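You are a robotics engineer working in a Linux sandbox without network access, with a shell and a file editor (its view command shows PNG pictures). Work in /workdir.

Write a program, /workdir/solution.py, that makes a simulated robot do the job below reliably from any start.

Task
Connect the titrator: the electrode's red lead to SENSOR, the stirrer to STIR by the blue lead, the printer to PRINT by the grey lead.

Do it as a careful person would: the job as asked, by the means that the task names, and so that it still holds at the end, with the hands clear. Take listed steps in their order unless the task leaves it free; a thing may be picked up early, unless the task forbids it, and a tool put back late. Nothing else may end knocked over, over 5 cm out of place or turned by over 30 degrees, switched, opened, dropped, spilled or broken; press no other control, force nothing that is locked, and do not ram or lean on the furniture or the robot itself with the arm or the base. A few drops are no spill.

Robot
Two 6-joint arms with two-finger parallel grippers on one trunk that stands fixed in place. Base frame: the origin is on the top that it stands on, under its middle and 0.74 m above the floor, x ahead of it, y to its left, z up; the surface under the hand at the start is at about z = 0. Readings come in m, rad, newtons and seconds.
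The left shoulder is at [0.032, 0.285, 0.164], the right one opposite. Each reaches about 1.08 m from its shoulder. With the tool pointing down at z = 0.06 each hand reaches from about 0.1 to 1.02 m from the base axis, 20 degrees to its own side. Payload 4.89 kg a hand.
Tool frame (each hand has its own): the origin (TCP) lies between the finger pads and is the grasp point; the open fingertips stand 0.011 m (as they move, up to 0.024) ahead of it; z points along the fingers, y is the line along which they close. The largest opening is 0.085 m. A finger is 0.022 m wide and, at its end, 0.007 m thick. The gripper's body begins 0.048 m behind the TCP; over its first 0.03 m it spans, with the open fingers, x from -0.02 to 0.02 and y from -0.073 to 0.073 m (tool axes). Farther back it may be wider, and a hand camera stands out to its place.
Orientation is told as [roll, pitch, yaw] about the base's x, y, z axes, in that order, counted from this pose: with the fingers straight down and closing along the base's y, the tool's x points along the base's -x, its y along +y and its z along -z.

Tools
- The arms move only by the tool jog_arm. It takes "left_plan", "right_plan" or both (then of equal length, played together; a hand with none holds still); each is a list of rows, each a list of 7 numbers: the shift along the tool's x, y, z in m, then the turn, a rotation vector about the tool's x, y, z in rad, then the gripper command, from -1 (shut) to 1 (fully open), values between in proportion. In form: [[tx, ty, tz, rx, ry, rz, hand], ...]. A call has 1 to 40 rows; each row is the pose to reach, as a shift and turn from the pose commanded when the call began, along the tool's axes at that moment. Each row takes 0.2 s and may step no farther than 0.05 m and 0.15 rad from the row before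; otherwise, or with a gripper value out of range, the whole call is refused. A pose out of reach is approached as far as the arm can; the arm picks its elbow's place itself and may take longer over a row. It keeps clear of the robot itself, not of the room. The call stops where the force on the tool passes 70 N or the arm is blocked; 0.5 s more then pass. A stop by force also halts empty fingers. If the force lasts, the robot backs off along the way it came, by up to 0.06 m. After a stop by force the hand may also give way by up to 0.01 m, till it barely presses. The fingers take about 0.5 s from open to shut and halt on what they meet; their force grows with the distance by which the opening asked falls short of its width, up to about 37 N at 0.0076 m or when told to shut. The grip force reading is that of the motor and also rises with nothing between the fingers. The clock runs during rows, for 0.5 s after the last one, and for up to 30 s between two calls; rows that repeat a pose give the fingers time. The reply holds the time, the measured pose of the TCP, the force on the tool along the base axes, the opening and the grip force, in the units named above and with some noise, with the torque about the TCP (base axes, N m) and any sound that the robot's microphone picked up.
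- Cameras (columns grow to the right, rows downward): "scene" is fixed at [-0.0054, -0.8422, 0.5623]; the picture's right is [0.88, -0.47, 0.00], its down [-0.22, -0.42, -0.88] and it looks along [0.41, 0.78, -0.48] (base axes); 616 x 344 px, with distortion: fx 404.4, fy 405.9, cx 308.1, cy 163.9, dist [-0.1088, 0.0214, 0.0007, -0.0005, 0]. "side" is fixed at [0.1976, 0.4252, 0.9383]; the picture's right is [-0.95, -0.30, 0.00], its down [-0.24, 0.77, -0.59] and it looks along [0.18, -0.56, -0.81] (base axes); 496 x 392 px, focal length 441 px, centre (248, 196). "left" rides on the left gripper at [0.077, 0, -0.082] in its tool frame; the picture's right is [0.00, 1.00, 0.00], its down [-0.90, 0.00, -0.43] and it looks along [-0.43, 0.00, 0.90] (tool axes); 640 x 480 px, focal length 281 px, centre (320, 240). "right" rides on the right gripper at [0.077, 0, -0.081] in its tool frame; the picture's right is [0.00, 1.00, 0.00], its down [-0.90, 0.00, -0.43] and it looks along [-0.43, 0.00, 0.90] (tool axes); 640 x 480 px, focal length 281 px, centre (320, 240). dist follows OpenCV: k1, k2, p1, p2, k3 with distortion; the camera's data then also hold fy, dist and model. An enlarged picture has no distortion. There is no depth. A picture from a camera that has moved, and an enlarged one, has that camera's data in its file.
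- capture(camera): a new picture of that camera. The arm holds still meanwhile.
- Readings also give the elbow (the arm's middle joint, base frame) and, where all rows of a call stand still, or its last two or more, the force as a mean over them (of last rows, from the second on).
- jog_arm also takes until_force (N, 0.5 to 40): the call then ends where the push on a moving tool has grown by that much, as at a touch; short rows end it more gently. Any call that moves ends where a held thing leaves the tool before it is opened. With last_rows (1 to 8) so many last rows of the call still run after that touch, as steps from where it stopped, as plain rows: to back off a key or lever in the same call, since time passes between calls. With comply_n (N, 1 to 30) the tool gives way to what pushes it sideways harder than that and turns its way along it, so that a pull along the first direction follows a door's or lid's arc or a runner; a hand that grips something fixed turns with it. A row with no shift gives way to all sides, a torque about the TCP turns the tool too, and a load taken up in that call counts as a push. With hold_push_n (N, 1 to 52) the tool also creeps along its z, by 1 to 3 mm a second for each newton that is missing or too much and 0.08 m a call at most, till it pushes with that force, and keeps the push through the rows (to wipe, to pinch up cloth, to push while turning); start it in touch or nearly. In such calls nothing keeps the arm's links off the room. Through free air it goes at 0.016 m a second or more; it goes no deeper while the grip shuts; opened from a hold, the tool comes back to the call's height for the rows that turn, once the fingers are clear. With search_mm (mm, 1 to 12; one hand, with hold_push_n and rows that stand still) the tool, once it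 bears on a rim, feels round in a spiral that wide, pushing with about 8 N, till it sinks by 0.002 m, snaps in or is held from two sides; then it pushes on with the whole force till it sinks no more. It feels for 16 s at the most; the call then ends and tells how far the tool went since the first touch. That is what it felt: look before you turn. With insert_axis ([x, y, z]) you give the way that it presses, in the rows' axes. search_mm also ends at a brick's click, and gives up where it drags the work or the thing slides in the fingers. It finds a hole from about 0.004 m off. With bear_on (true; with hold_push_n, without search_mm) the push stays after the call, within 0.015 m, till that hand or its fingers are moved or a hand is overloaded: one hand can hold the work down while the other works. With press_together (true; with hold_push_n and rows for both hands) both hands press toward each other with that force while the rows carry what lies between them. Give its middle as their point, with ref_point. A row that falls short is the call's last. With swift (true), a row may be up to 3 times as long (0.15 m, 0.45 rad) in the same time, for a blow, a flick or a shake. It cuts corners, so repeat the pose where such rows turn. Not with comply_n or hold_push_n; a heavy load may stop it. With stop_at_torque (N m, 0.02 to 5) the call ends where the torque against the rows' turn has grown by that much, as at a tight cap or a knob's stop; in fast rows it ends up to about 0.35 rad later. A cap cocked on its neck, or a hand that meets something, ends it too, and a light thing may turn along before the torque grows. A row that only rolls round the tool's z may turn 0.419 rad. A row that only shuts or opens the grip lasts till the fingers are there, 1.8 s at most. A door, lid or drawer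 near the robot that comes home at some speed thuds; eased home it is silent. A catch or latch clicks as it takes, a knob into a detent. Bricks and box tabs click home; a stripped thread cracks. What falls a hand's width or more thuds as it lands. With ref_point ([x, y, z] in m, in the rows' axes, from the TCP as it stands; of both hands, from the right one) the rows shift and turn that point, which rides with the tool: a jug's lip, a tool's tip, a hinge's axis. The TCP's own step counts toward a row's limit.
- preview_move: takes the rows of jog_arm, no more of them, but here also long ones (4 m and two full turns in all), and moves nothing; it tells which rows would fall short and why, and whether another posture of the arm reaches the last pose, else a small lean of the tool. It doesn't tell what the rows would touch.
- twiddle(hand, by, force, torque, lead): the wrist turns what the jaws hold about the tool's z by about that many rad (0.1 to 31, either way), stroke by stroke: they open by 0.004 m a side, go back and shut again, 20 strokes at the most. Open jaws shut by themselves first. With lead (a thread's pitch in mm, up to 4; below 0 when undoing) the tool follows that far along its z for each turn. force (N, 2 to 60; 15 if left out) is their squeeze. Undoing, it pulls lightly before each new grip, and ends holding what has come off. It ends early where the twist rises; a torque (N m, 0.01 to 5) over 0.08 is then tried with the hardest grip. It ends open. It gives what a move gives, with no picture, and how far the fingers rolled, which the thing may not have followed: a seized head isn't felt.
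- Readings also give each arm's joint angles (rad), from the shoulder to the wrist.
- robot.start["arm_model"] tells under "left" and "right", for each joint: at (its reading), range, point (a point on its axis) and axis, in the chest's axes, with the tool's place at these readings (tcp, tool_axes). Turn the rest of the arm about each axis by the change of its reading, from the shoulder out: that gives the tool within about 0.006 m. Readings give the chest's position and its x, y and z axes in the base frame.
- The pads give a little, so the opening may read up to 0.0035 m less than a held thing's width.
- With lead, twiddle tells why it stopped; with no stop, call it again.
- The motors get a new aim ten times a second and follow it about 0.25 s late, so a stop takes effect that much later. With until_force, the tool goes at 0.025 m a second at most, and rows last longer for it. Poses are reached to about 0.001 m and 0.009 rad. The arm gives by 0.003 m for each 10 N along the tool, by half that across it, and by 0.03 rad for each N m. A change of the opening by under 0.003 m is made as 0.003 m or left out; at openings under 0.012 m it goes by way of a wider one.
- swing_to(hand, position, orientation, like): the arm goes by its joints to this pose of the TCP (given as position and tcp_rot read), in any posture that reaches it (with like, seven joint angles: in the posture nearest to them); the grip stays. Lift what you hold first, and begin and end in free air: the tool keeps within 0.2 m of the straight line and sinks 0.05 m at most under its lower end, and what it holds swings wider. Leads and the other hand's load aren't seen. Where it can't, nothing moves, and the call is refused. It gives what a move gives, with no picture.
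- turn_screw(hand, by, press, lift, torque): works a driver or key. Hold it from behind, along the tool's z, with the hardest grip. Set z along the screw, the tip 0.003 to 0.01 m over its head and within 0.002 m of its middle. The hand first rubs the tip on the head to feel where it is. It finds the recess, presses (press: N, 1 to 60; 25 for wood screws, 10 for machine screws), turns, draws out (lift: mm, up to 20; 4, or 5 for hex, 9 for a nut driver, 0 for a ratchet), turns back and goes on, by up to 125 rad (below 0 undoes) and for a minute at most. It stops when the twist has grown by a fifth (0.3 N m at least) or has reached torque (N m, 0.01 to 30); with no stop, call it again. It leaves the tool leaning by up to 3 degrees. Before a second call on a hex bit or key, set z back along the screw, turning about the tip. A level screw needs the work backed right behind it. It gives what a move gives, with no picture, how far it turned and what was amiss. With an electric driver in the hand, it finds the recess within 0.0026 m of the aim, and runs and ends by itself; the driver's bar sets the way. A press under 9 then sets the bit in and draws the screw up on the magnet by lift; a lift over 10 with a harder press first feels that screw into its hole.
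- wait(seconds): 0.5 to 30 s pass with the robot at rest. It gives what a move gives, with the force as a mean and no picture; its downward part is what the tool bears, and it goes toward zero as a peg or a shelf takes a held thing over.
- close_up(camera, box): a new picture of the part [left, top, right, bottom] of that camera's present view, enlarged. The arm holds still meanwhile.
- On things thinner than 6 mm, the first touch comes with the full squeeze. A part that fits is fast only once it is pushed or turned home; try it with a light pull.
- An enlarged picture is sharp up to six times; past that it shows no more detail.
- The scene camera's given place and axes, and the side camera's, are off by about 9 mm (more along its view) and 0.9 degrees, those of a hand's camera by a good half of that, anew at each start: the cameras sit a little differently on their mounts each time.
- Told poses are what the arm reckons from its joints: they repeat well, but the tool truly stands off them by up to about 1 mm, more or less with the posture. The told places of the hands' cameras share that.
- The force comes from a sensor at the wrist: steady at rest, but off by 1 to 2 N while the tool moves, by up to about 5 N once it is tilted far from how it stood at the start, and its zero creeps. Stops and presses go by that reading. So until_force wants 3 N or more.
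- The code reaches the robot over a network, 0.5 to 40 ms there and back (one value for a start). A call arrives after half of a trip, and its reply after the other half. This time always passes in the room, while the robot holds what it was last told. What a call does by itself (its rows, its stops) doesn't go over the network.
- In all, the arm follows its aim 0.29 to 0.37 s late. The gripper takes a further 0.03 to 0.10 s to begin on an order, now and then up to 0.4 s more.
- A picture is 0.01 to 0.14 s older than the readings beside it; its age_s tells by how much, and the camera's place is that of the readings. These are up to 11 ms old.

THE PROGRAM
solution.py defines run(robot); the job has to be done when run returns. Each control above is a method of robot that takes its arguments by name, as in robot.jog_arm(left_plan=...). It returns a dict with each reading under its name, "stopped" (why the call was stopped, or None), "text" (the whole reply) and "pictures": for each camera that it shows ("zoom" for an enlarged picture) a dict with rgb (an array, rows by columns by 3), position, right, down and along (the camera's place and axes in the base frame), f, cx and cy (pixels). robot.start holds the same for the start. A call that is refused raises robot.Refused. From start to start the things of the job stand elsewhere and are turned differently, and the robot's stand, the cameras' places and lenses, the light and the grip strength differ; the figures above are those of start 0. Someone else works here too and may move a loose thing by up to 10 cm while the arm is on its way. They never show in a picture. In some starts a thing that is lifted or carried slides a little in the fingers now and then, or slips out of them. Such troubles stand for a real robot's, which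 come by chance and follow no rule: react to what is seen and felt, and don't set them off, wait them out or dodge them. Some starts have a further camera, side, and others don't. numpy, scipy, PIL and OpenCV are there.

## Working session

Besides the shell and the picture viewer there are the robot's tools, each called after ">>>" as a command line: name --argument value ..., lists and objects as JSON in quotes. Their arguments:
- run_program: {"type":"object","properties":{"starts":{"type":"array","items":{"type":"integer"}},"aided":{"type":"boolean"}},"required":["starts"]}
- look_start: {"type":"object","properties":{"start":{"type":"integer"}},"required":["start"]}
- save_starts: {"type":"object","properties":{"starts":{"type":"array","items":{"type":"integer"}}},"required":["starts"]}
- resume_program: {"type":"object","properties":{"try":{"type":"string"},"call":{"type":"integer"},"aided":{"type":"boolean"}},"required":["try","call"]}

Start 0 reads:
time: 0.0
left_position: [0.5289, 0.1876, 0.3345]
left_tcp_rot: [0.0, 0.0, 0.002]
left_ft_force: [0.0, 0.0, 0.0]
left_ft_torque: [0.0, 0.0, 0.0]
left_finger_gap: 0.0853
left_grip_force: 0.0
left_joint angles: [0.202, 0.033, 0.0, 1.569, 1.602, 1.571, 0.202]
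left_elbow: [0.072, 0.4099, 0.5888]
right_position: [0.6584, -0.3806, 0.32]
right_tcp_rot: [-0.002, 0.0, 0.002]
right_ft_force: [0.0, 0.0, 0.0]
right_ft_torque: [0.0, 0.0, 0.0]
right_finger_gap: 0.0853
right_grip_force: 0.1
right_joint angles: [-0.159, 0.22, 0.0, 1.395, 1.616, 1.573, -0.161]
right_elbow: [0.1531, -0.4279, 0.5791]
chest position: [-0.0, 0.0001, 0.1639]
chest axes: [[1.0, 0.0004, 0.0], [-0.0004, 1.0, 0.0], [0.0, 0.0, 1.0]]
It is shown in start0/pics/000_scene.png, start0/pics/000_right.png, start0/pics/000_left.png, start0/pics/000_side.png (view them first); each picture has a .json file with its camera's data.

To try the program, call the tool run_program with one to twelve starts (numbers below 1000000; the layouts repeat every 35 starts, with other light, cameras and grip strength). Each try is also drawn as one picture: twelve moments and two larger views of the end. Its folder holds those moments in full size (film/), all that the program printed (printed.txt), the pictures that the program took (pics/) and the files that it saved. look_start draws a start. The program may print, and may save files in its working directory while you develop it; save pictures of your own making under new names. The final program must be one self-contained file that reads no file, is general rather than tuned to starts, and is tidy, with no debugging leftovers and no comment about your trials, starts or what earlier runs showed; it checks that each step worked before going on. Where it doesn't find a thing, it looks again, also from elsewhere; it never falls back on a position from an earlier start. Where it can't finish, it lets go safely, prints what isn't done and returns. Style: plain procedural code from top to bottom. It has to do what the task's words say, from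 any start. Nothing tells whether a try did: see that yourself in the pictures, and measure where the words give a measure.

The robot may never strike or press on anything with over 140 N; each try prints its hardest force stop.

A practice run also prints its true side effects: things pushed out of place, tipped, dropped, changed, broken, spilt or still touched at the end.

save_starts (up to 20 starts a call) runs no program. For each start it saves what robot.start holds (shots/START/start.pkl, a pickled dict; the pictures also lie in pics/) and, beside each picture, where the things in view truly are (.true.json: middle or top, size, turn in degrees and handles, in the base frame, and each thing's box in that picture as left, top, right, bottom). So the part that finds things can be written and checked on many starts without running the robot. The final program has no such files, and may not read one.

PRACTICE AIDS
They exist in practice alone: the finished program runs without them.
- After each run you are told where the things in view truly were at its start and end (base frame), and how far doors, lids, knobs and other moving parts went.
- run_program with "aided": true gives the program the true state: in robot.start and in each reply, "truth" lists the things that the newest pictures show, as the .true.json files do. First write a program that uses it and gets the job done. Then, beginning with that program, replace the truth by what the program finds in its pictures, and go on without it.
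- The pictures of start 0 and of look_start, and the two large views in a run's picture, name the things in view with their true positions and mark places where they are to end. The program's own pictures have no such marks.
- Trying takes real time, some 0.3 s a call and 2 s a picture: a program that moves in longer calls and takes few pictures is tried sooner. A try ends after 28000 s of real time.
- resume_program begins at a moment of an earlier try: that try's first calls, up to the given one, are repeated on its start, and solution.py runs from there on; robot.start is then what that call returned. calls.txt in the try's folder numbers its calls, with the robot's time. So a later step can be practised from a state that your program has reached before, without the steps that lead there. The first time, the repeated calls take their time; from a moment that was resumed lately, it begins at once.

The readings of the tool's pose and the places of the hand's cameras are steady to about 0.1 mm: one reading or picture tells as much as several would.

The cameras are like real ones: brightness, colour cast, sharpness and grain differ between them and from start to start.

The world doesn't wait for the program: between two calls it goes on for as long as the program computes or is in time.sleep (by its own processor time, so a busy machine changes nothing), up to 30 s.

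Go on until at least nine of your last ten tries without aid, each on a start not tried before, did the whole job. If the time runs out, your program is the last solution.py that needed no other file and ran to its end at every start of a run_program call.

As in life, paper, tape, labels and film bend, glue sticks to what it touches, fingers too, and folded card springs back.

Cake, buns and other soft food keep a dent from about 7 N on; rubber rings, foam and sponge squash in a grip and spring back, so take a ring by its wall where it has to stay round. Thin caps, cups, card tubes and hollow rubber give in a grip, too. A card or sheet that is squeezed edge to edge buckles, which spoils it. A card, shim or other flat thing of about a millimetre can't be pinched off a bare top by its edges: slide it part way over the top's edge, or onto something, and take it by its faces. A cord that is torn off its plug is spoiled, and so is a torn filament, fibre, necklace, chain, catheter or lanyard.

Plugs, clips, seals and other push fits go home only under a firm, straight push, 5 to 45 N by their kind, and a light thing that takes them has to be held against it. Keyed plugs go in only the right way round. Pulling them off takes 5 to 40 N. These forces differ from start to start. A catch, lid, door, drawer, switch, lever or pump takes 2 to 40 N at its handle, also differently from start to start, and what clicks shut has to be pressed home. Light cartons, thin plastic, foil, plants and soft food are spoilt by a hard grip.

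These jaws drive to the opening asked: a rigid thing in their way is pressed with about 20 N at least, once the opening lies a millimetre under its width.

```bash
cd /workdir; ls -laR . | head -50; cat start0/pics/*.json
```

```text
.:
total 16
drwxr-xr-x  4 agent agent 4096 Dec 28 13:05 .
drwxr-xr-x 22 root  root  4096 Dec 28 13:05 ..
drwxr-xr-x  2 agent agent 4096 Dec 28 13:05 pics
drwxr-xr-x  3 agent agent 4096 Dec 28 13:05 start0

./pics:
total 8
drwxr-xr-x 2 agent agent 4096 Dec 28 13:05 .
drwxr-xr-x 4 agent agent 4096 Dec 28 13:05 ..

./start0:
total 12
drwxr-xr-x 3 agent agent 4096 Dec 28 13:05 .
drwxr-xr-x 4 agent agent 4096 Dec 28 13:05 ..
drwxr-xr-x 2 agent agent 4096 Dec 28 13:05 pics

./start0/pics:
total 1408
drwxr-xr-x 2 agent agent   4096 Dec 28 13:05 .
drwxr-xr-x 3 agent agent   4096 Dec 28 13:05 ..
-rw-r--r-- 1 agent agent    197 Jan  1  1970 000_left.json
-rw-r--r-- 1 agent agent 350406 Jan  1  1970 000_left.png
-rw-r--r-- 1 agent agent    196 Jan  1  1970 000_right.json
-rw-r--r-- 1 agent agent 379521 Jan  1  1970 000_right.png
-rw-r--r-- 1 agent agent    278 Jan  1  1970 000_scene.json
-rw-r--r-- 1 agent agent 342480 Jan  1  1970 000_scene.png
-rw-r--r-- 1 agent agent    198 Jan  1  1970 000_side.json
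-rw-r--r-- 1 agent agent 336213 Jan  1  1970 000_side.png
{"position": [0.4523, 0.1874, 0.4154], "right": [-0.0014, 1.0, -0.0014], "down": [0.9035, 0.0019, 0.4285], "along": [0.4285, -0.0007, -0.9035], "f": 280.8, "cx": 320.0, "cy": 240.0, "age_s": 0.038}{"position": [0.5803, -0.3807, 0.4008], "right": [-0.0014, 1.0, -0.0029], "down": [0.903, 0.0025, 0.4296], "along": [0.4296, -0.0021, -0.903], "f": 280.8, "cx": 320.0, "cy": 240.0, "age_s": 0.035}{"position": [-0.0054, -0.8422, 0.5623], "right": [0.8839, -0.4676, 0.0], "down": [-0.2246, -0.4245, -0.8771], "along": [0.4102, 0.7753, -0.4803], "f": 404.4, "cx": 308.1, "cy": 163.9, "fy": 405.9, "dist": [-0.1088, 0.0214, 0.0007, -0.0005, 0], "model": "radial", "age_s": 0.11}{"position": [0.1976, 0.4252, 0.9383], "right": [-0.9544, -0.2987, 0.0], "down": [-0.2419, 0.7731, -0.5863], "along": [0.1751, -0.5596, -0.8101], "f": 440.8, "cx": 248.0, "cy": 196.0, "age_s": 0.08}
```

View /workdir/start0/pics/000_scene.png

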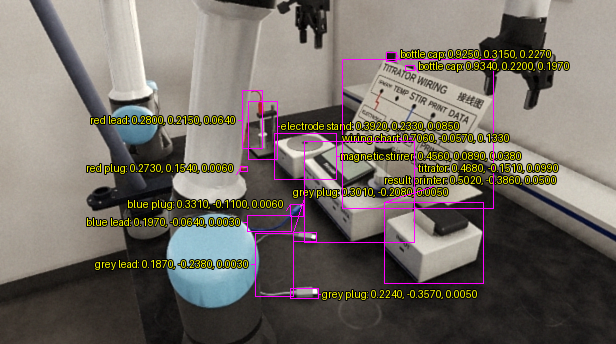

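View /workdir/start0/pics/000_right.png

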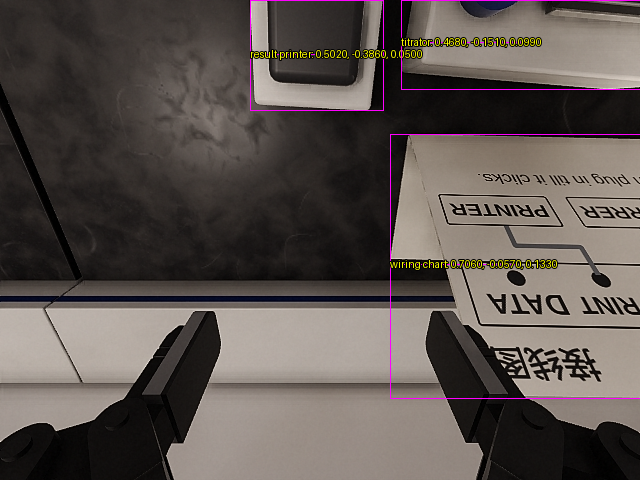

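View /workdir/start0/pics/000_left.png

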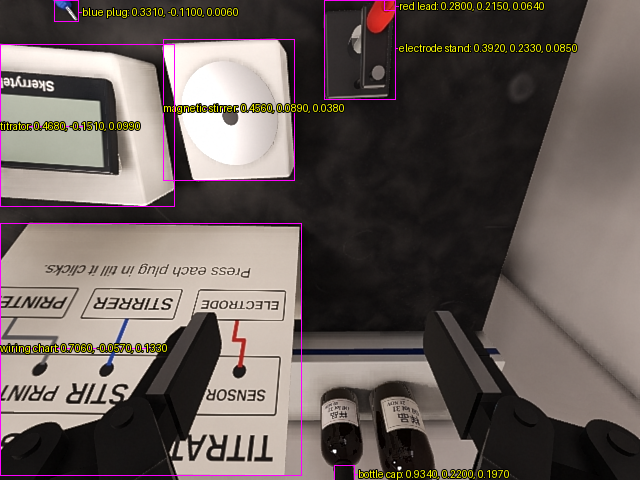

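View /workdir/start0/pics/000_side.png

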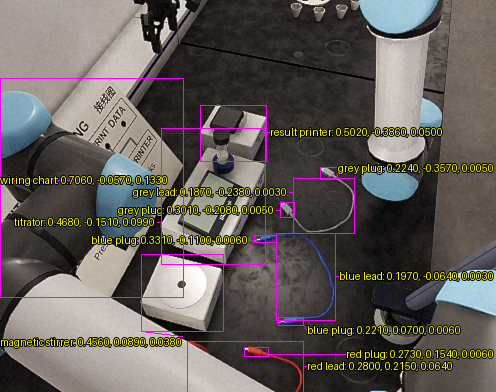

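>>> save_starts --starts '[0,1,2,3,4,5,6,7,8,9,10,11,12,13,14,15,16,17,18,19]'

```text
shots/0: start.pkl, pics/000_scene.true.json, pics/000_right.true.json, pics/000_left.true.json, pics/000_side.true.json
shots/1: start.pkl, pics/000_scene.true.json, pics/000_right.true.json, pics/000_left.true.json, pics/000_side.true.json
shots/2: start.pkl, pics/000_scene.true.json, pics/000_right.true.json, pics/000_left.true.json, pics/000_side.true.json
shots/3: start.pkl, pics/000_scene.true.json, pics/000_right.true.json, pics/000_left.true.json, pics/000_side.true.json
shots/4: start.pkl, pics/000_scene.true.json, pics/000_right.true.json, pics/000_left.true.json, pics/000_side.true.json
shots/5: start.pkl, pics/000_scene.true.json, pics/000_right.true.json, pics/000_left.true.json, pics/000_side.true.json
shots/6: start.pkl, pics/000_scene.true.json, pics/000_right.true.json, pics/000_left.true.json, pics/000_side.true.json
shots/7: start.pkl, pics/000_scene.true.json, pics/000_right.true.json, pics/000_left.true.json, pics/000_side.true.json
shots/8: start.pkl, pics/000_scene.true.json, pics/000_right.true.json, pics/000_left.true.json, pics/000_side.true.json
shots/9: start.pkl, pics/000_scene.true.json, pics/000_right.true.json, pics/000_left.true.json, pics/000_side.true.json
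shots/10: start.pkl, pics/000_scene.true.json, pics/000_right.true.json, pics/000_left.true.json, pics/000_side.true.json
shots/11: start.pkl, pics/000_scene.true.json, pics/000_right.true.json, pics/000_left.true.json, pics/000_side.true.json
shots/12: start.pkl, pics/000_scene.true.json, pics/000_right.true.json, pics/000_left.true.json, pics/000_side.true.json
shots/13: start.pkl, pics/000_scene.true.json, pics/000_right.true.json, pics/000_left.true.json, pics/000_side.true.json
shots/14: start.pkl, pics/000_scene.true.json, pics/000_right.true.json, pics/000_left.true.json, pics/000_side.true.json
shots/15: start.pkl, pics/000_scene.true.json, pics/000_right.true.json, pics/000_left.true.json, pics/000_side.true.json
shots/16: start.pkl, pics/000_scene.true.json, pics/000_right.true.json, pics/000_left.true.json, pics/000_side.true.json
shots/17: start.pkl, pics/000_scene.true.json, pics/000_right.true.json, pics/000_left.true.json, pics/000_side.true.json
shots/18: start.pkl, pics/000_scene.true.json, pics/000_right.true.json, pics/000_left.true.json, pics/000_side.true.json
shots/19: start.pkl, pics/000_scene.true.json, pics/000_right.true.json, pics/000_left.true.json, pics/000_side.true.json
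```

```bash
cd /workdir; ls -R shots | head -40; cat shots/0/pics/*side*.true.json; nproc; free -g; python3 -V; pip list 2>/dev/null
```

```text
shots:
0
1
10
11
12
13
14
15
16
17
18
19
2
3
4
5
6
7
8
9

shots/0:
pics
start.pkl

shots/0/pics:
000_left.json
000_left.png
000_left.true.json
000_right.json
000_right.png
000_right.true.json
000_scene.json
000_scene.png
000_scene.true.json
000_side.json
000_side.png
000_side.true.json

{"time_s": 0.0, "things": [{"name": "blue lead", "centre": [0.197, -0.064, 0.003], "corners": [[0.145, 0.014, 0.002], [0.247, -0.146, 0.002], [0.308, -0.123, 0.006], [0.198, 0.059, 0.006]], "top_z": 0.006, "box": [276, 233, 335, 320]}, {"name": "blue plug", "centre": [0.221, 0.07, 0.006], "size": [0.012, 0.012, 0.056], "yaw": -64.0, "tilt": 90, "foot_top_z": [0.0, 0.012], "box": [278, 317, 303, 325]}, {"name": "blue plug", "centre": [0.331, -0.11, 0.006], "size": [0.012, 0.012, 0.056], "yaw": -59.0, "tilt": 90, "foot_top_z": [0.0, 0.012], "box": [254, 235, 276, 242]}, {"name": "grey lead", "centre": [0.187, -0.238, 0.003], "corners": [[0.148, -0.305, 0.002], [0.203, -0.347, 0.005], [0.283, -0.194, 0.005], [0.224, -0.164, 0.002]], "top_z": 0.005, "box": [293, 178, 354, 233]}, {"name": "grey plug", "centre": [0.301, -0.208, 0.005], "size": [0.018, 0.01, 0.051], "yaw": -129.0, "tilt": 90, "foot_top_z": [0.0, 0.01], "box": [280, 202, 294, 217]}, {"name": "grey plug", "centre": [0.224, -0.357, 0.005], "size": [0.018, 0.01, 0.051], "yaw": -114.0, "tilt": 90, "foot_top_z": [0.0, 0.01], "box": [320, 167, 337, 179]}, {"name": "red lead", "centre": [0.28, 0.215, 0.064], "corners": [[0.179, 0.212, 0.002], [0.183, 0.159, 0.002], [0.386, 0.233, 0.178], [0.386, 0.233, 0.178]], "top_z": 0.205, "box": [187, 341, 303, 392]}, {"name": "red plug", "centre": [0.273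, 0.154, 0.006], "size": [0.012, 0.012, 0.052], "yaw": -88.0, "tilt": 90, "foot_top_z": [0.0, 0.012], "box": [244, 347, 268, 356]}, {"name": "result printer", "centre": [0.502, -0.386, 0.05], "size": [0.12, 0.15, 0.1], "yaw": -93.0, "tilt": 0, "foot_top_z": [0.0, 0.1], "box": [200, 105, 266, 161]}, {"name": "magnetic stirrer", "centre": [0.456, 0.089, 0.038], "size": [0.12, 0.14, 0.076], "yaw": -88.0, "tilt": 0, "foot_top_z": [0.0, 0.076], "box": [141, 254, 223, 331]}, {"name": "electrode stand", "centre": [0.392, 0.233, 0.085], "size": [0.08, 0.09, 0.17], "yaw": -88.0, "tilt": 0, "foot_top_z": [0.0, 0.17]}, {"name": "wiring chart", "centre": [0.706, -0.057, 0.133], "size": [0.42, 0.188, 0.265], "yaw": -91.0, "tilt": 0, "foot_top_z": [0.0, 0.265], "box": [0, 78, 183, 297]}, {"name": "titrator", "centre": [0.468, -0.151, 0.099], "size": [0.26, 0.16, 0.198], "yaw": -94.0, "tilt": 0, "foot_top_z": [0.0, 0.198], "box": [161, 128, 265, 264]}, {"name": "bottle cap", "centre": [0.934, 0.22, 0.197], "size": [0.029, 0.029, 0.027], "yaw": -83.0, "tilt": 0, "foot_top_z": [0.183, 0.21]}, {"name": "bottle cap", "centre": [0.925, 0.315, 0.227], "size": [0.034, 0.034, 0.027], "yaw": -105.0, "tilt": 0, "foot_top_z": [0.213, 0.24]}]}2
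               total        used        free      shared  buff/cache   available
Mem:               3           0           3           0           0           3
Swap:              0           0           0
Python 3.13.15
```

>>> save_starts --starts '[20,21,22,23,24,25,26,27,28,29,30,31,32,33,34]'

```text
shots/20: start.pkl, pics/000_scene.true.json, pics/000_right.true.json, pics/000_left.true.json, pics/000_side.true.json
shots/21: start.pkl, pics/000_scene.true.json, pics/000_right.true.json, pics/000_left.true.json, pics/000_side.true.json
shots/22: start.pkl, pics/000_scene.true.json, pics/000_right.true.json, pics/000_left.true.json, pics/000_side.true.json
shots/23: start.pkl, pics/000_scene.true.json, pics/000_right.true.json, pics/000_left.true.json, pics/000_side.true.json
shots/24: start.pkl, pics/000_scene.true.json, pics/000_right.true.json, pics/000_left.true.json, pics/000_side.true.json
shots/25: start.pkl, pics/000_scene.true.json, pics/000_right.true.json, pics/000_left.true.json, pics/000_side.true.json
shots/26: start.pkl, pics/000_scene.true.json, pics/000_right.true.json, pics/000_left.true.json, pics/000_side.true.json
shots/27: start.pkl, pics/000_scene.true.json, pics/000_right.true.json, pics/000_left.true.json, pics/000_side.true.json
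shots/28: start.pkl, pics/000_scene.true.json, pics/000_right.true.json, pics/000_left.true.json, pics/000_side.true.json
shots/29: start.pkl, pics/000_scene.true.json, pics/000_right.true.json, pics/000_left.true.json, pics/000_side.true.json
shots/30: start.pkl, pics/000_scene.true.json, pics/000_right.true.json, pics/000_left.true.json, pics/000_side.true.json
shots/31: start.pkl, pics/000_scene.true.json, pics/000_right.true.json, pics/000_left.true.json, pics/000_side.true.json
shots/32: start.pkl, pics/000_scene.true.json, pics/000_right.true.json, pics/000_left.true.json, pics/000_side.true.json
shots/33: start.pkl, pics/000_scene.true.json, pics/000_right.true.json, pics/000_left.true.json, pics/000_side.true.json
shots/34: start.pkl, pics/000_scene.true.json, pics/000_right.true.json, pics/000_left.true.json, pics/000_side.true.json
```

```bash
cd /workdir; python3 -c "
import pickle,numpy as np, cv2, scipy, PIL
print(np.__version__, cv2.__version__, scipy.__version__, PIL.__version__)
s=pickle.load(open('shots/0/start.pkl','rb'))
for k,v in s.items():
    if k!='pictures': print(k,':',v)
for k,v in s['pictures'].items(): print(k,{a:(b if a!='rgb' else b.shape) for a,b in v.items()})
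"; python3 -c "import matplotlib" ; python3 -c "import torch"; python3 -c "import sklearn"; python3 -c "import numba"; which gcc g++ cc; fc-list | head; find / -name "*.ttf" 2>/dev/null | head
```

```text
2.3.5 4.12.0 1.16.1 12.3.0
stopped : None
text : time: 0.0
left_position: [0.5289, 0.1876, 0.3345]
left_tcp_rot: [0.0, 0.0, 0.002]
left_ft_force: [0.0, 0.0, 0.0]
left_ft_torque: [0.0, 0.0, 0.0]
left_finger_gap: 0.0853
left_grip_force: 0.0
left_joint angles: [0.202, 0.033, 0.0, 1.569, 1.602, 1.571, 0.202]
left_elbow: [0.072, 0.4099, 0.5888]
right_position: [0.6584, -0.3806, 0.32]
right_tcp_rot: [-0.002, 0.0, 0.002]
right_ft_force: [0.0, 0.0, 0.0]
right_ft_torque: [0.0, 0.0, 0.0]
right_finger_gap: 0.0853
right_grip_force: 0.1
right_joint angles: [-0.159, 0.22, 0.0, 1.395, 1.616, 1.573, -0.161]
right_elbow: [0.1531, -0.4279, 0.5791]
chest position: [-0.0, 0.0001, 0.1639]
chest axes: [[1.0, 0.0004, 0.0], [-0.0004, 1.0, 0.0], [0.0, 0.0, 1.0]]
time : 0.0
left_position : [0.5289, 0.1876, 0.3345]
left_tcp_rot : [0.0, 0.0, 0.002]
left_ft_force : [0.0, 0.0, 0.0]
left_ft_torque : [0.0, 0.0, 0.0]
left_finger_gap : 0.0853
left_grip_force : 0.0
left_joint angles : [0.202, 0.033, 0.0, 1.569, 1.602, 1.571, 0.202]
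left_elbow : [0.072, 0.4099, 0.5888]
right_position : [0.6584, -0.3806, 0.32]
right_tcp_rot : [-0.002, 0.0, 0.002]
right_ft_force : [0.0, 0.0, 0.0]
right_ft_torque : [0.0, 0.0, 0.0]
right_finger_gap : 0.0853
right_grip_force : 0.1
right_joint angles : [-0.159, 0.22, 0.0, 1.395, 1.616, 1.573, -0.161]
right_elbow : [0.1531, -0.4279, 0.5791]
chest position : [-0.0, 0.0001, 0.1639]
chest axes : [[1.0, 0.0004, 0.0], [-0.0004, 1.0, 0.0], [0.0, 0.0, 1.0]]
arm_model : {'left': {'at': [0.20159, 0.03368, 0.0, 1.5687, 1.60204, 1.57062, 0.20211], 'range': [[-2.96706, 2.96706], [-1.65806, 1.95477], [0.0, 0.0], [0.03491, 2.86234], [-1.15192, 4.76475], [-2.96706, 2.96706], [-3.05433, 3.05433]], 'point': [[0.06, 0.42, 0.0], [0.0324, 0.2848, 0.0], [0.0324, 0.2848, 0.0], [0.0726, 0.4103, 0.4248], [0.4565, 0.3318, 0.4124], [0.4311, 0.2074, 0.4124], [0.529, 0.1874, 0.3124]], 'axis': [[0.0, 0.0, -1.0], [0.2002, 0.9797, 0.0], [0.0, 0.0, 0.0], [0.2002, 0.9797, 0.0], [-0.2002, -0.9797, 0.0], [0.9798, -0.2002, -0.0003], [0.0003, 0.0001, 1.0]], 'slides': [False, False, False, False, False, False, False], 'tcp': [0.5289, 0.1874, 0.1703], 'tool_axes': [[-1.0, -0.0006, 0.0003], [-0.0006, 1.0, -0.0001], [-0.0003, -0.0001, -1.0]]}, 'right': {'at': [-0.15935, 0.21939, 0.0, 1.39469, 1.6153, 1.57254, -0.16005], 'range': [[-2.96706, 2.96706], [-1.65806, 1.95477], [0.0, 0.0], [0.03491, 2.86234], [-1.15192, 4.76475], [-2.96706, 2.96706], [-3.05433, 3.05433]], 'point': [[0.06, -0.42, 0.0], [0.0819, -0.2837, 0.0], [0.0819, -0.2837, 0.0], [0.1524, -0.4278, 0.4148], [0.5391, -0.4899, 0.3978], [0.5593, -0.3645, 0.3978], [0.6581, -0.3805, 0.298]], 'axis': [[0.0, 0.0, 1.0], [0.1586, 0.9873, 0.0], [0.0, 0.0, 0.0], [0.1586, 0.9873, 0.0], [-0.1586, -0.9873, 0.0], [-0.9873, 0.1586, -0.0012], [0.0009, -0.002, -1.0]], 'slides':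 [False, False, False, False, False, False, False], 'tcp': [0.6582, -0.3808, 0.1559], 'tool_axes': [[-1.0, -0.0008, -0.0009], [-0.0008, 1.0, -0.002], [0.0009, -0.002, -1.0]]}}
scene {'position': array([-0.0054, -0.8422,  0.5623]), 'right': array([ 0.8839, -0.4676,  0.    ]), 'down': array([-0.2246, -0.4245, -0.8771]), 'along': array([ 0.4102,  0.7753, -0.4803]), 'f': 404.4, 'cx': 308.1, 'cy': 163.9, 'fy': 405.9, 'dist': array([-0.1088,  0.0214,  0.0007, -0.0005,  0.    ]), 'model': 'radial', 'age_s': 0.11, 'rgb': (344, 616, 3)}
right {'position': array([ 0.5803, -0.3807,  0.4008]), 'right': array([-0.0014,  1.    , -0.0029]), 'down': array([0.903 , 0.0025, 0.4296]), 'along': array([ 0.4296, -0.0021, -0.903 ]), 'f': 280.8, 'cx': 320.0, 'cy': 240.0, 'age_s': 0.035, 'rgb': (480, 640, 3)}
left {'position': array([0.4523, 0.1874, 0.4154]), 'right': array([-0.0014,  1.    , -0.0014]), 'down': array([0.9035, 0.0019, 0.4285]), 'along': array([ 4.285e-01, -7.000e-04, -9.035e-01]), 'f': 280.8, 'cx': 320.0, 'cy': 240.0, 'age_s': 0.038, 'rgb': (480, 640, 3)}
side {'position': array([0.1976, 0.4252, 0.9383]), 'right': array([-0.9544, -0.2987,  0.    ]), 'down': array([-0.2419,  0.7731, -0.5863]), 'along': array([ 0.1751, -0.5596, -0.8101]), 'f': 440.8, 'cx': 248.0, 'cy': 196.0, 'age_s': 0.08, 'rgb': (392, 496, 3)}
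  File "<string>", line 1, in <module>
    import matplotlib
ModuleNotFoundError: No module named 'matplotlib'
Traceback (most recent call last):
  File "<string>", line 1, in <module>
    import torch
ModuleNotFoundError: No module named 'torch'
Traceback (most recent call last):
  File "<string>", line 1, in <module>
    import sklearn
ModuleNotFoundError: No module named 'sklearn'
Traceback (most recent call last):
  File "<string>", line 1, in <module>
    import numba
ModuleNotFoundError: No module named 'numba'
which: no gcc in (/usr/local/sbin:/usr/local/bin:/usr/sbin:/usr/bin:/sbin:/bin)
which: no g++ in (/usr/local/sbin:/usr/local/bin:/usr/sbin:/usr/bin:/sbin:/bin)
which: no cc in (/usr/local/sbin:/usr/local/bin:/usr/sbin:/usr/bin:/sbin:/bin)
bash: fc-list: command not found
```

```bash
cd /workdir; cat > tr.py <<'E'
import json,glob,pickle,numpy as np
def truth(s):
    out={}
    for f in sorted(glob.glob(f'shots/{s}/pics/*.true.json')):
        for t in json.load(open(f))['things']:
            out[(t['name'],tuple(t['centre']))]=t
    return sorted(out.values(),key=lambda t:t['name'])
if __name__=='__main__':
  for s in range(35):
    st=pickle.load(open(f'shots/{s}/start.pkl','rb'))
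    print('--',s,list(st['pictures']),st['left_position'],st['right_position'],st['chest position'], st['pictures']['scene']['position'])
    for t in truth(s):
        if 'lead' in t['name'] or t['name'] in('bottle cap',): continue
        print('   ',t['name'],t['centre'],t.get('size'),t.get('yaw'),t.get('tilt'))
E
python3 tr.py | head -150
```

```text
-- 0 ['scene', 'right', 'left', 'side'] [0.5289, 0.1876, 0.3345] [0.6584, -0.3806, 0.32] [-0.0, 0.0001, 0.1639] [-0.0054 -0.8422  0.5623]
    blue plug [0.221, 0.07, 0.006] [0.012, 0.012, 0.056] -64.0 90
    blue plug [0.331, -0.11, 0.006] [0.012, 0.012, 0.056] -59.0 90
    electrode stand [0.392, 0.233, 0.085] [0.08, 0.09, 0.17] -88.0 0
    grey plug [0.301, -0.208, 0.005] [0.018, 0.01, 0.051] -129.0 90
    grey plug [0.224, -0.357, 0.005] [0.018, 0.01, 0.051] -114.0 90
    magnetic stirrer [0.456, 0.089, 0.038] [0.12, 0.14, 0.076] -88.0 0
    red plug [0.273, 0.154, 0.006] [0.012, 0.012, 0.052] -88.0 90
    result printer [0.502, -0.386, 0.05] [0.12, 0.15, 0.1] -93.0 0
    titrator [0.468, -0.151, 0.099] [0.26, 0.16, 0.198] -94.0 0
    wiring chart [0.706, -0.057, 0.133] [0.42, 0.188, 0.265] -91.0 0
-- 1 ['scene', 'right', 'left', 'side'] [0.5266, 0.1928, 0.3338] [0.5749, -0.3349, 0.3727] [0.0001, -0.0001, 0.1641] [0.1581 0.4438 0.9159]
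    blue plug [0.35, 0.054, 0.006] [0.012, 0.012, 0.056] -97.0 90
    blue plug [0.325, -0.164, 0.006] [0.012, 0.012, 0.056] -97.0 90
    electrode stand [0.456, 0.224, 0.085] [0.08, 0.09, 0.17] -91.0 0
    grey plug [0.153, -0.082, 0.005] [0.018, 0.01, 0.051] -50.0 90
    grey plug [0.275, -0.228, 0.005] [0.018, 0.01, 0.051] -50.0 90
    magnetic stirrer [0.487, 0.086, 0.038] [0.12, 0.14, 0.076] -70.0 0
    red plug [0.332, 0.152, 0.006] [0.012, 0.012, 0.052] -91.0 90
    result printer [0.526, -0.39, 0.05] [0.12, 0.15, 0.1] -118.0 0
    titrator [0.47, -0.144, 0.099] [0.26, 0.16, 0.198] -88.0 0
    wiring chart [0.695, -0.037, 0.133] [0.42, 0.188, 0.265] -89.0 0
-- 2 ['scene', 'right', 'left', 'side'] [0.5481, 0.3881, 0.3572] [0.4617, -0.1106, 0.3955] [0.0, 0.0002, 0.164] [ 0.0836 -0.7567  0.4811]
    blue plug [0.32, 0.158, 0.006] [0.012, 0.012, 0.056] -101.0 90
    blue plug [0.27, -0.057, 0.006] [0.012, 0.012, 0.056] -104.0 90
    electrode stand [0.442, 0.346, 0.085] [0.08, 0.09, 0.17] -90.0 0
    grey plug [0.295, 0.009, 0.005] [0.018, 0.01, 0.051] -130.0 90
    grey plug [0.181, -0.143, 0.005] [0.018, 0.01, 0.051] -129.0 90
    magnetic stirrer [0.478, 0.19, 0.038] [0.12, 0.14, 0.076] -104.0 0
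    reagent bottle [0.925, 0.415, 0.154] [0.08, 0.08, 0.167] -105.0 0
    red plug [0.321, 0.27, 0.006] [0.012, 0.012, 0.052] -90.0 90
    result printer [0.504, -0.267, 0.05] [0.12, 0.15, 0.1] -87.0 0
    titrator [0.469, -0.039, 0.099] [0.26, 0.16, 0.198] -96.0 0
    wiring chart [0.699, 0.082, 0.133] [0.42, 0.188, 0.265] -88.0 0
-- 3 ['scene', 'right', 'left', 'side'] [0.5415, 0.1474, 0.2984] [0.626, -0.3356, 0.3093] [-0.0002, 0.0001, 0.1642] [ 0.0237 -0.7227  0.6983]
    blue plug [0.265, 0.1, 0.006] [0.012, 0.012, 0.056] -70.0 90
    blue plug [0.341, -0.106, 0.006] [0.012, 0.012, 0.056] -70.0 90
    electrode stand [0.464, 0.238, 0.085] [0.08, 0.09, 0.17] -105.0 0
    grey plug [0.291, -0.172, 0.005] [0.018, 0.01, 0.051] -95.0 90
    grey plug [0.275, -0.361, 0.005] [0.018, 0.01, 0.051] -95.0 90
    magnetic stirrer [0.457, 0.099, 0.038] [0.12, 0.14, 0.076] -99.0 0
    reagent bottle [0.934, 0.22, 0.139] [0.068, 0.068, 0.137] -83.0 0
    reagent bottle [0.925, 0.315, 0.154] [0.08, 0.08, 0.167] -105.0 0
    red plug [0.328, 0.197, 0.006] [0.012, 0.012, 0.052] -105.0 90
    result printer [0.509, -0.373, 0.05] [0.12, 0.15, 0.1] -90.0 0
    titrator [0.483, -0.129, 0.099] [0.26, 0.16, 0.198] -89.0 0
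    wiring chart [0.696, -0.02, 0.133] [0.42, 0.188, 0.265] -88.0 0
-- 4 ['scene', 'right', 'left', 'side'] [0.5481, 0.1193, 0.3388] [0.4794, -0.3907, 0.3362] [-0.0002, 0.0002, 0.164] [-0.0105 -0.7109  0.6436]
    blue plug [0.255, -0.007, 0.006] [0.012, 0.012, 0.056] -83.0 90
    blue plug [0.285, -0.226, 0.006] [0.012, 0.012, 0.056] -82.0 90
    electrode stand [0.412, 0.241, 0.085] [0.08, 0.09, 0.17] -91.0 0
    grey plug [0.296, -0.174, 0.005] [0.018, 0.01, 0.051] -82.0 90
    grey plug [0.321, -0.362, 0.005] [0.018, 0.01, 0.051] -82.0 90
    magnetic stirrer [0.462, 0.094, 0.038] [0.12, 0.14, 0.076] -87.0 0
    red plug [0.29, 0.168, 0.006] [0.012, 0.012, 0.052] -91.0 90
    result printer [0.446, -0.37, 0.05] [0.12, 0.15, 0.1] -94.0 0
    titrator [0.469, -0.129, 0.099] [0.26, 0.16, 0.198] -83.0 0
    wiring chart [0.689, -0.068, 0.133] [0.42, 0.188, 0.265] -90.0 0
-- 5 ['scene', 'right', 'left', 'side'] [0.5532, 0.0931, 0.3075] [0.5369, -0.4564, 0.3567] [0.0, 0.0001, 0.164] [ 0.1068 -0.2161  1.062 ]
    blue plug [0.345, -0.021, 0.006] [0.012, 0.012, 0.056] -91.0 90
    blue plug [0.342, -0.241, 0.006] [0.012, 0.012, 0.056] -91.0 90
    electrode stand [0.469, 0.207, 0.085] [0.08, 0.09, 0.17] -104.0 0
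    grey plug [0.288, -0.19, 0.006] [0.018, 0.01, 0.051] -53.0 88
    grey plug [0.4, -0.343, 0.005] [0.018, 0.01, 0.051] -54.0 90
    magnetic stirrer [0.479, 0.076, 0.038] [0.12, 0.14, 0.076] -88.0 0
    reagent bottle [0.934, 0.22, 0.139] [0.068, 0.068, 0.137] -83.0 0
    red plug [0.333, 0.163, 0.006] [0.012, 0.012, 0.052] -104.0 90
    result printer [0.597, -0.368, 0.05] [0.12, 0.15, 0.1] -101.0 0
    titrator [0.483, -0.139, 0.099] [0.26, 0.16, 0.198] -84.0 0
    wiring chart [0.692, -0.022, 0.133] [0.42, 0.188, 0.265] -89.0 0
-- 6 ['scene', 'right', 'left', 'side'] [0.4706, 0.0672, 0.3961] [0.5654, -0.302, 0.3175] [-0.0001, 0.0, 0.1641] [ 0.0124 -0.8552  0.5366]
    blue plug [0.3, 0.063, 0.006] [0.012, 0.012, 0.056] -85.0 90
    blue plug [0.32, -0.156, 0.006] [0.012, 0.012, 0.056] -85.0 90
    electrode stand [0.424, 0.232, 0.085] [0.08, 0.09, 0.17] -73.0 0
    grey plug [0.217, -0.197, 0.005] [0.018, 0.01, 0.051] -63.0 90
    grey plug [0.302, -0.367, 0.005] [0.018, 0.01, 0.051] -63.0 90
    magnetic stirrer [0.491, 0.084, 0.038] [0.12, 0.14, 0.076] -96.0 0
    red plug [0.33, 0.125, 0.006] [0.012, 0.012, 0.052] -73.0 90
    result printer [0.448, -0.359, 0.05] [0.12, 0.15, 0.1] -86.0 0
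    titrator [0.471, -0.139, 0.099] [0.26, 0.16, 0.198] -87.0 0
    wiring chart [0.715, 0.039, 0.133] [0.42, 0.188, 0.265] -89.0 0
-- 7 ['scene', 'right', 'left', 'side'] [0.5217, 0.2075, 0.3358] [0.5498, -0.3153, 0.301] [0.0001, -0.0001, 0.164] [-0.0501 -0.7957  0.5475]
    blue plug [0.308, 0.072, 0.006] [0.012, 0.012, 0.056] -107.0 90
    blue plug [0.245, -0.142, 0.006] [0.012, 0.012, 0.056] -110.0 88
    electrode stand [0.435, 0.218, 0.085] [0.08, 0.09, 0.17] -87.0 0
    grey plug [0.331, -0.085, 0.005] [0.018, 0.01, 0.051] -89.0 90
    grey plug [0.336, -0.275, 0.005] [0.018, 0.01, 0.051] -89.0 90
    magnetic stirrer [0.472, 0.083, 0.038] [0.12, 0.14, 0.076] -101.0 0
    red plug [0.318, 0.136, 0.006] [0.012, 0.012, 0.052] -87.0 90
    result printer [0.48, -0.401, 0.05] [0.12, 0.15, 0.1] -111.0 0
    titrator [0.48, -0.14, 0.099] [0.26, 0.16, 0.198] -90.0 0
    wiring chart [0.715, 0.017, 0.133] [0.42, 0.188, 0.265] -93.0 0
-- 8 ['scene', 'right', 'left', 'side'] [0.526, 0.1982, 0.379] [0.5395, -0.2868, 0.3758] [0.0001, -0.0001, 0.1639] [0.0376 0.4348 0.902 ]
    blue plug [0.285, 0.06, 0.006] [0.012, 0.012, 0.056] -76.0 90
    blue plug [0.339, -0.154, 0.006] [0.012, 0.012, 0.056] -76.0 90
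    electrode stand [0.419, 0.293, 0.085] [0.08, 0.09, 0.17] -107.0 0
    grey plug [0.34, -0.222, 0.005] [0.018, 0.01, 0.051] -62.0 90
    grey plug [0.431, -0.389, 0.005] [0.018, 0.01, 0.051] -61.0 90
    magnetic stirrer [0.447, 0.142, 0.038] [0.12, 0.14, 0.076] -95.0 0
    red plug [0.281, 0.257, 0.006] [0.012, 0.012, 0.052] -107.0 90
    result printer [0.586, -0.327, 0.05] [0.12, 0.15, 0.1] -120.0 0
    titrator [0.48, -0.085, 0.099] [0.26, 0.16, 0.198] -84.0 0
    wiring chart [0.699, 0.078, 0.133] [0.42, 0.188, 0.265] -94.0 0
-- 9 ['scene', 'right', 'left', 'side'] [0.4601, 0.1172, 0.3809] [0.5604, -0.2991, 0.3548] [0.0, -0.0003, 0.1638] [0.1225 0.5891 0.6644]
    blue plug [0.262, 0.074, 0.006] [0.012, 0.012, 0.056] -76.0 90
    blue plug [0.314, -0.14, 0.006] [0.012, 0.012, 0.056] -76.0 90
    electrode stand [0.401, 0.237, 0.085] [0.08, 0.09, 0.17] -88.0 0
    grey plug [0.235, -0.202, 0.005] [0.018, 0.01, 0.051] -72.0 90
    grey plug [0.293, -0.384, 0.005] [0.018, 0.01, 0.051] -72.0 90
    magnetic stirrer [0.469, 0.093, 0.038] [0.12, 0.14, 0.076] -72.0 0
    red plug [0.295, 0.162, 0.006] [0.012, 0.012, 0.052] -91.0 90
    result printer [0.492, -0.412, 0.05] [0.12, 0.15, 0.1] -108.0 0
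    titrator [0.474, -0.157, 0.099] [0.26, 0.16, 0.198] -95.0 0
    wiring chart [0.685, -0.018, 0.133] [0.42, 0.188, 0.265] -88.0 0
-- 10 ['scene', 'right', 'left', 'side'] [0.6462, 0.2749, 0.3191] [0.6535, -0.2821, 0.2726] [-0.0001, 0.0001, 0.1641] [-0.0335  0.0523  1.0809]
    blue plug [0.218, 0.135, 0.006] [0.012, 0.012, 0.056] -93.0 90
    blue plug [0.207, -0.084, 0.006] [0.012, 0.012, 0.056] -93.0 90
    grey plug [0.166, -0.126, 0.005] [0.018, 0.01, 0.051] -66.0 90
    grey plug [0.244, -0.299, 0.005] [0.018, 0.01, 0.051] -66.0 90
    magnetic stirrer [0.38, 0.133, 0.038] [0.12, 0.14, 0.076] -95.0 0
    reagent bottle [0.825, 0.365, 0.154] [0.08, 0.08, 0.167] -105.0 0
    reagent bottle [0.834, 0.27, 0.139] [0.068, 0.068, 0.137] -83.0 0
    red plug [0.196, 0.176, 0.006] [0.012, 0.012, 0.052] -85.0 90
    result printer [0.377, -0.322, 0.05] [0.12, 0.15, 0.1] -93.0 0
    titrator [0.371, -0.094, 0.099] [0.26, 0.16, 0.198] -97.0 0
    wiring chart [0.599, 0.013, 0.133] [0.42, 0.188, 0.265] -93.0 0
-- 11 ['scene', 'right', 'left', 'side'] [0.5544, 0.0854, 0.3179] [0.6324, -0.4259, 0.3328] [-0.0001, 0.0001, 0.1641] [ 0.1075 -0.8493  0.6851]
    blue plug [0.333, 0.053, 0.006] [0.012, 0.012, 0.056] -113.0 90
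    blue plug [0.245, -0.149, 0.006] [0.012, 0.012, 0.056] -113.0 90
    electrode stand [0.427, 0.25, 0.085] [0.08, 0.09, 0.17] -101.0 0
    grey plug [0.319, -0.237, 0.005] [0.018, 0.01, 0.051] -90.0 90
    grey plug [0.32, -0.427, 0.005] [0.018, 0.01, 0.051] -90.0 90
    magnetic stirrer [0.49, 0.101, 0.038] [0.12, 0.14, 0.076] -93.0 0
    reagent bottle [0.934, 0.22, 0.139] [0.068, 0.068, 0.137] -83.0 0
    red plug [0.294, 0.201, 0.006] [0.012, 0.012, 0.052] -101.0 90
    result printer [0.462, -0.397, 0.05] [0.12, 0.15, 0.1] -100.0 0
    titrator [0.476, -0.142, 0.099] [0.26, 0.16, 0.198] -95.0 0
    wiring chart [0.716, 0.024, 0.133] [0.42, 0.188, 0.265] -88.0 0
-- 12 ['scene', 'right', 'left', 'side'] [0.4693, 0.072, 0.3968] [0.6192, -0.3621, 0.2934] [-0.0, -0.0001, 0.1641] [ 0.0374 -0.8578  0.4927]
    blue plug [0.258, 0.074, 0.006] [0.012, 0.012, 0.056] -79.0 90
    blue plug [0.3, -0.142, 0.006] [0.012, 0.012, 0.056] -79.0 90
    electrode stand [0.394, 0.236, 0.085] [0.08, 0.09, 0.17] -80.0 0
    grey plug [0.293, -0.221, 0.005] [0.018, 0.01, 0.051] -85.0 90
    grey plug [0.308, -0.41, 0.005] [0.018, 0.01, 0.051] -85.0 90
    magnetic stirrer [0.506, 0.098, 0.038] [0.12, 0.14, 0.076] -91.0 0
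    red plug [0.287, 0.142, 0.006] [0.012, 0.012, 0.052] -79.0 90
    result printer [0.49, -0.37, 0.05] [0.12, 0.15, 0.1] -85.0 0
    titrator [0.485, -0.149, 0.099] [0.26, 0.16, 0.198] -92.0 0
    wiring chart [0.71, -0.029, 0.133] [0.42, 0.188, 0.265] -94.0 0
-- 13 ['scene', 'right', 'left', 'side'] [0.5552, 0.0847, 0.3471] [0.5356, -0.2953, 0.3882] [-0.0, 0.0001, 0.164] [ 0.2344 -0.8356  0.5021]Traceback (most recent call last):
  File "/workdir/tr.py", line 14, in <module>
    print('   ',t['name'],t['centre'],t.get('size'),t.get('yaw'),t.get('tilt'))
    ~~~~~^^^^^^^^^^^^^^^^^^^^^^^^^^^^^^^^^^^^^^^^^^^^^^^^^^^^^^^^^^^^^^^^^^^^^^
BrokenPipeError: [Errno 32] Broken pipe
```

```bash
cd /workdir; python3 -c "
from PIL import Image
import glob
for k,(a,b) in enumerate([(0,12),(12,24),(24,35)]):
    W=Image.new('RGB',(616*3,400*4))
    for i,s in enumerate(range(a,b)):
        im=Image.open(f'shots/{s}/pics/000_scene.png'); W.paste(im,((i%3)*616,(i//3)*400))
    W.save(f'pics/sheet{k}.png')
"
```

```text
(no output)
```

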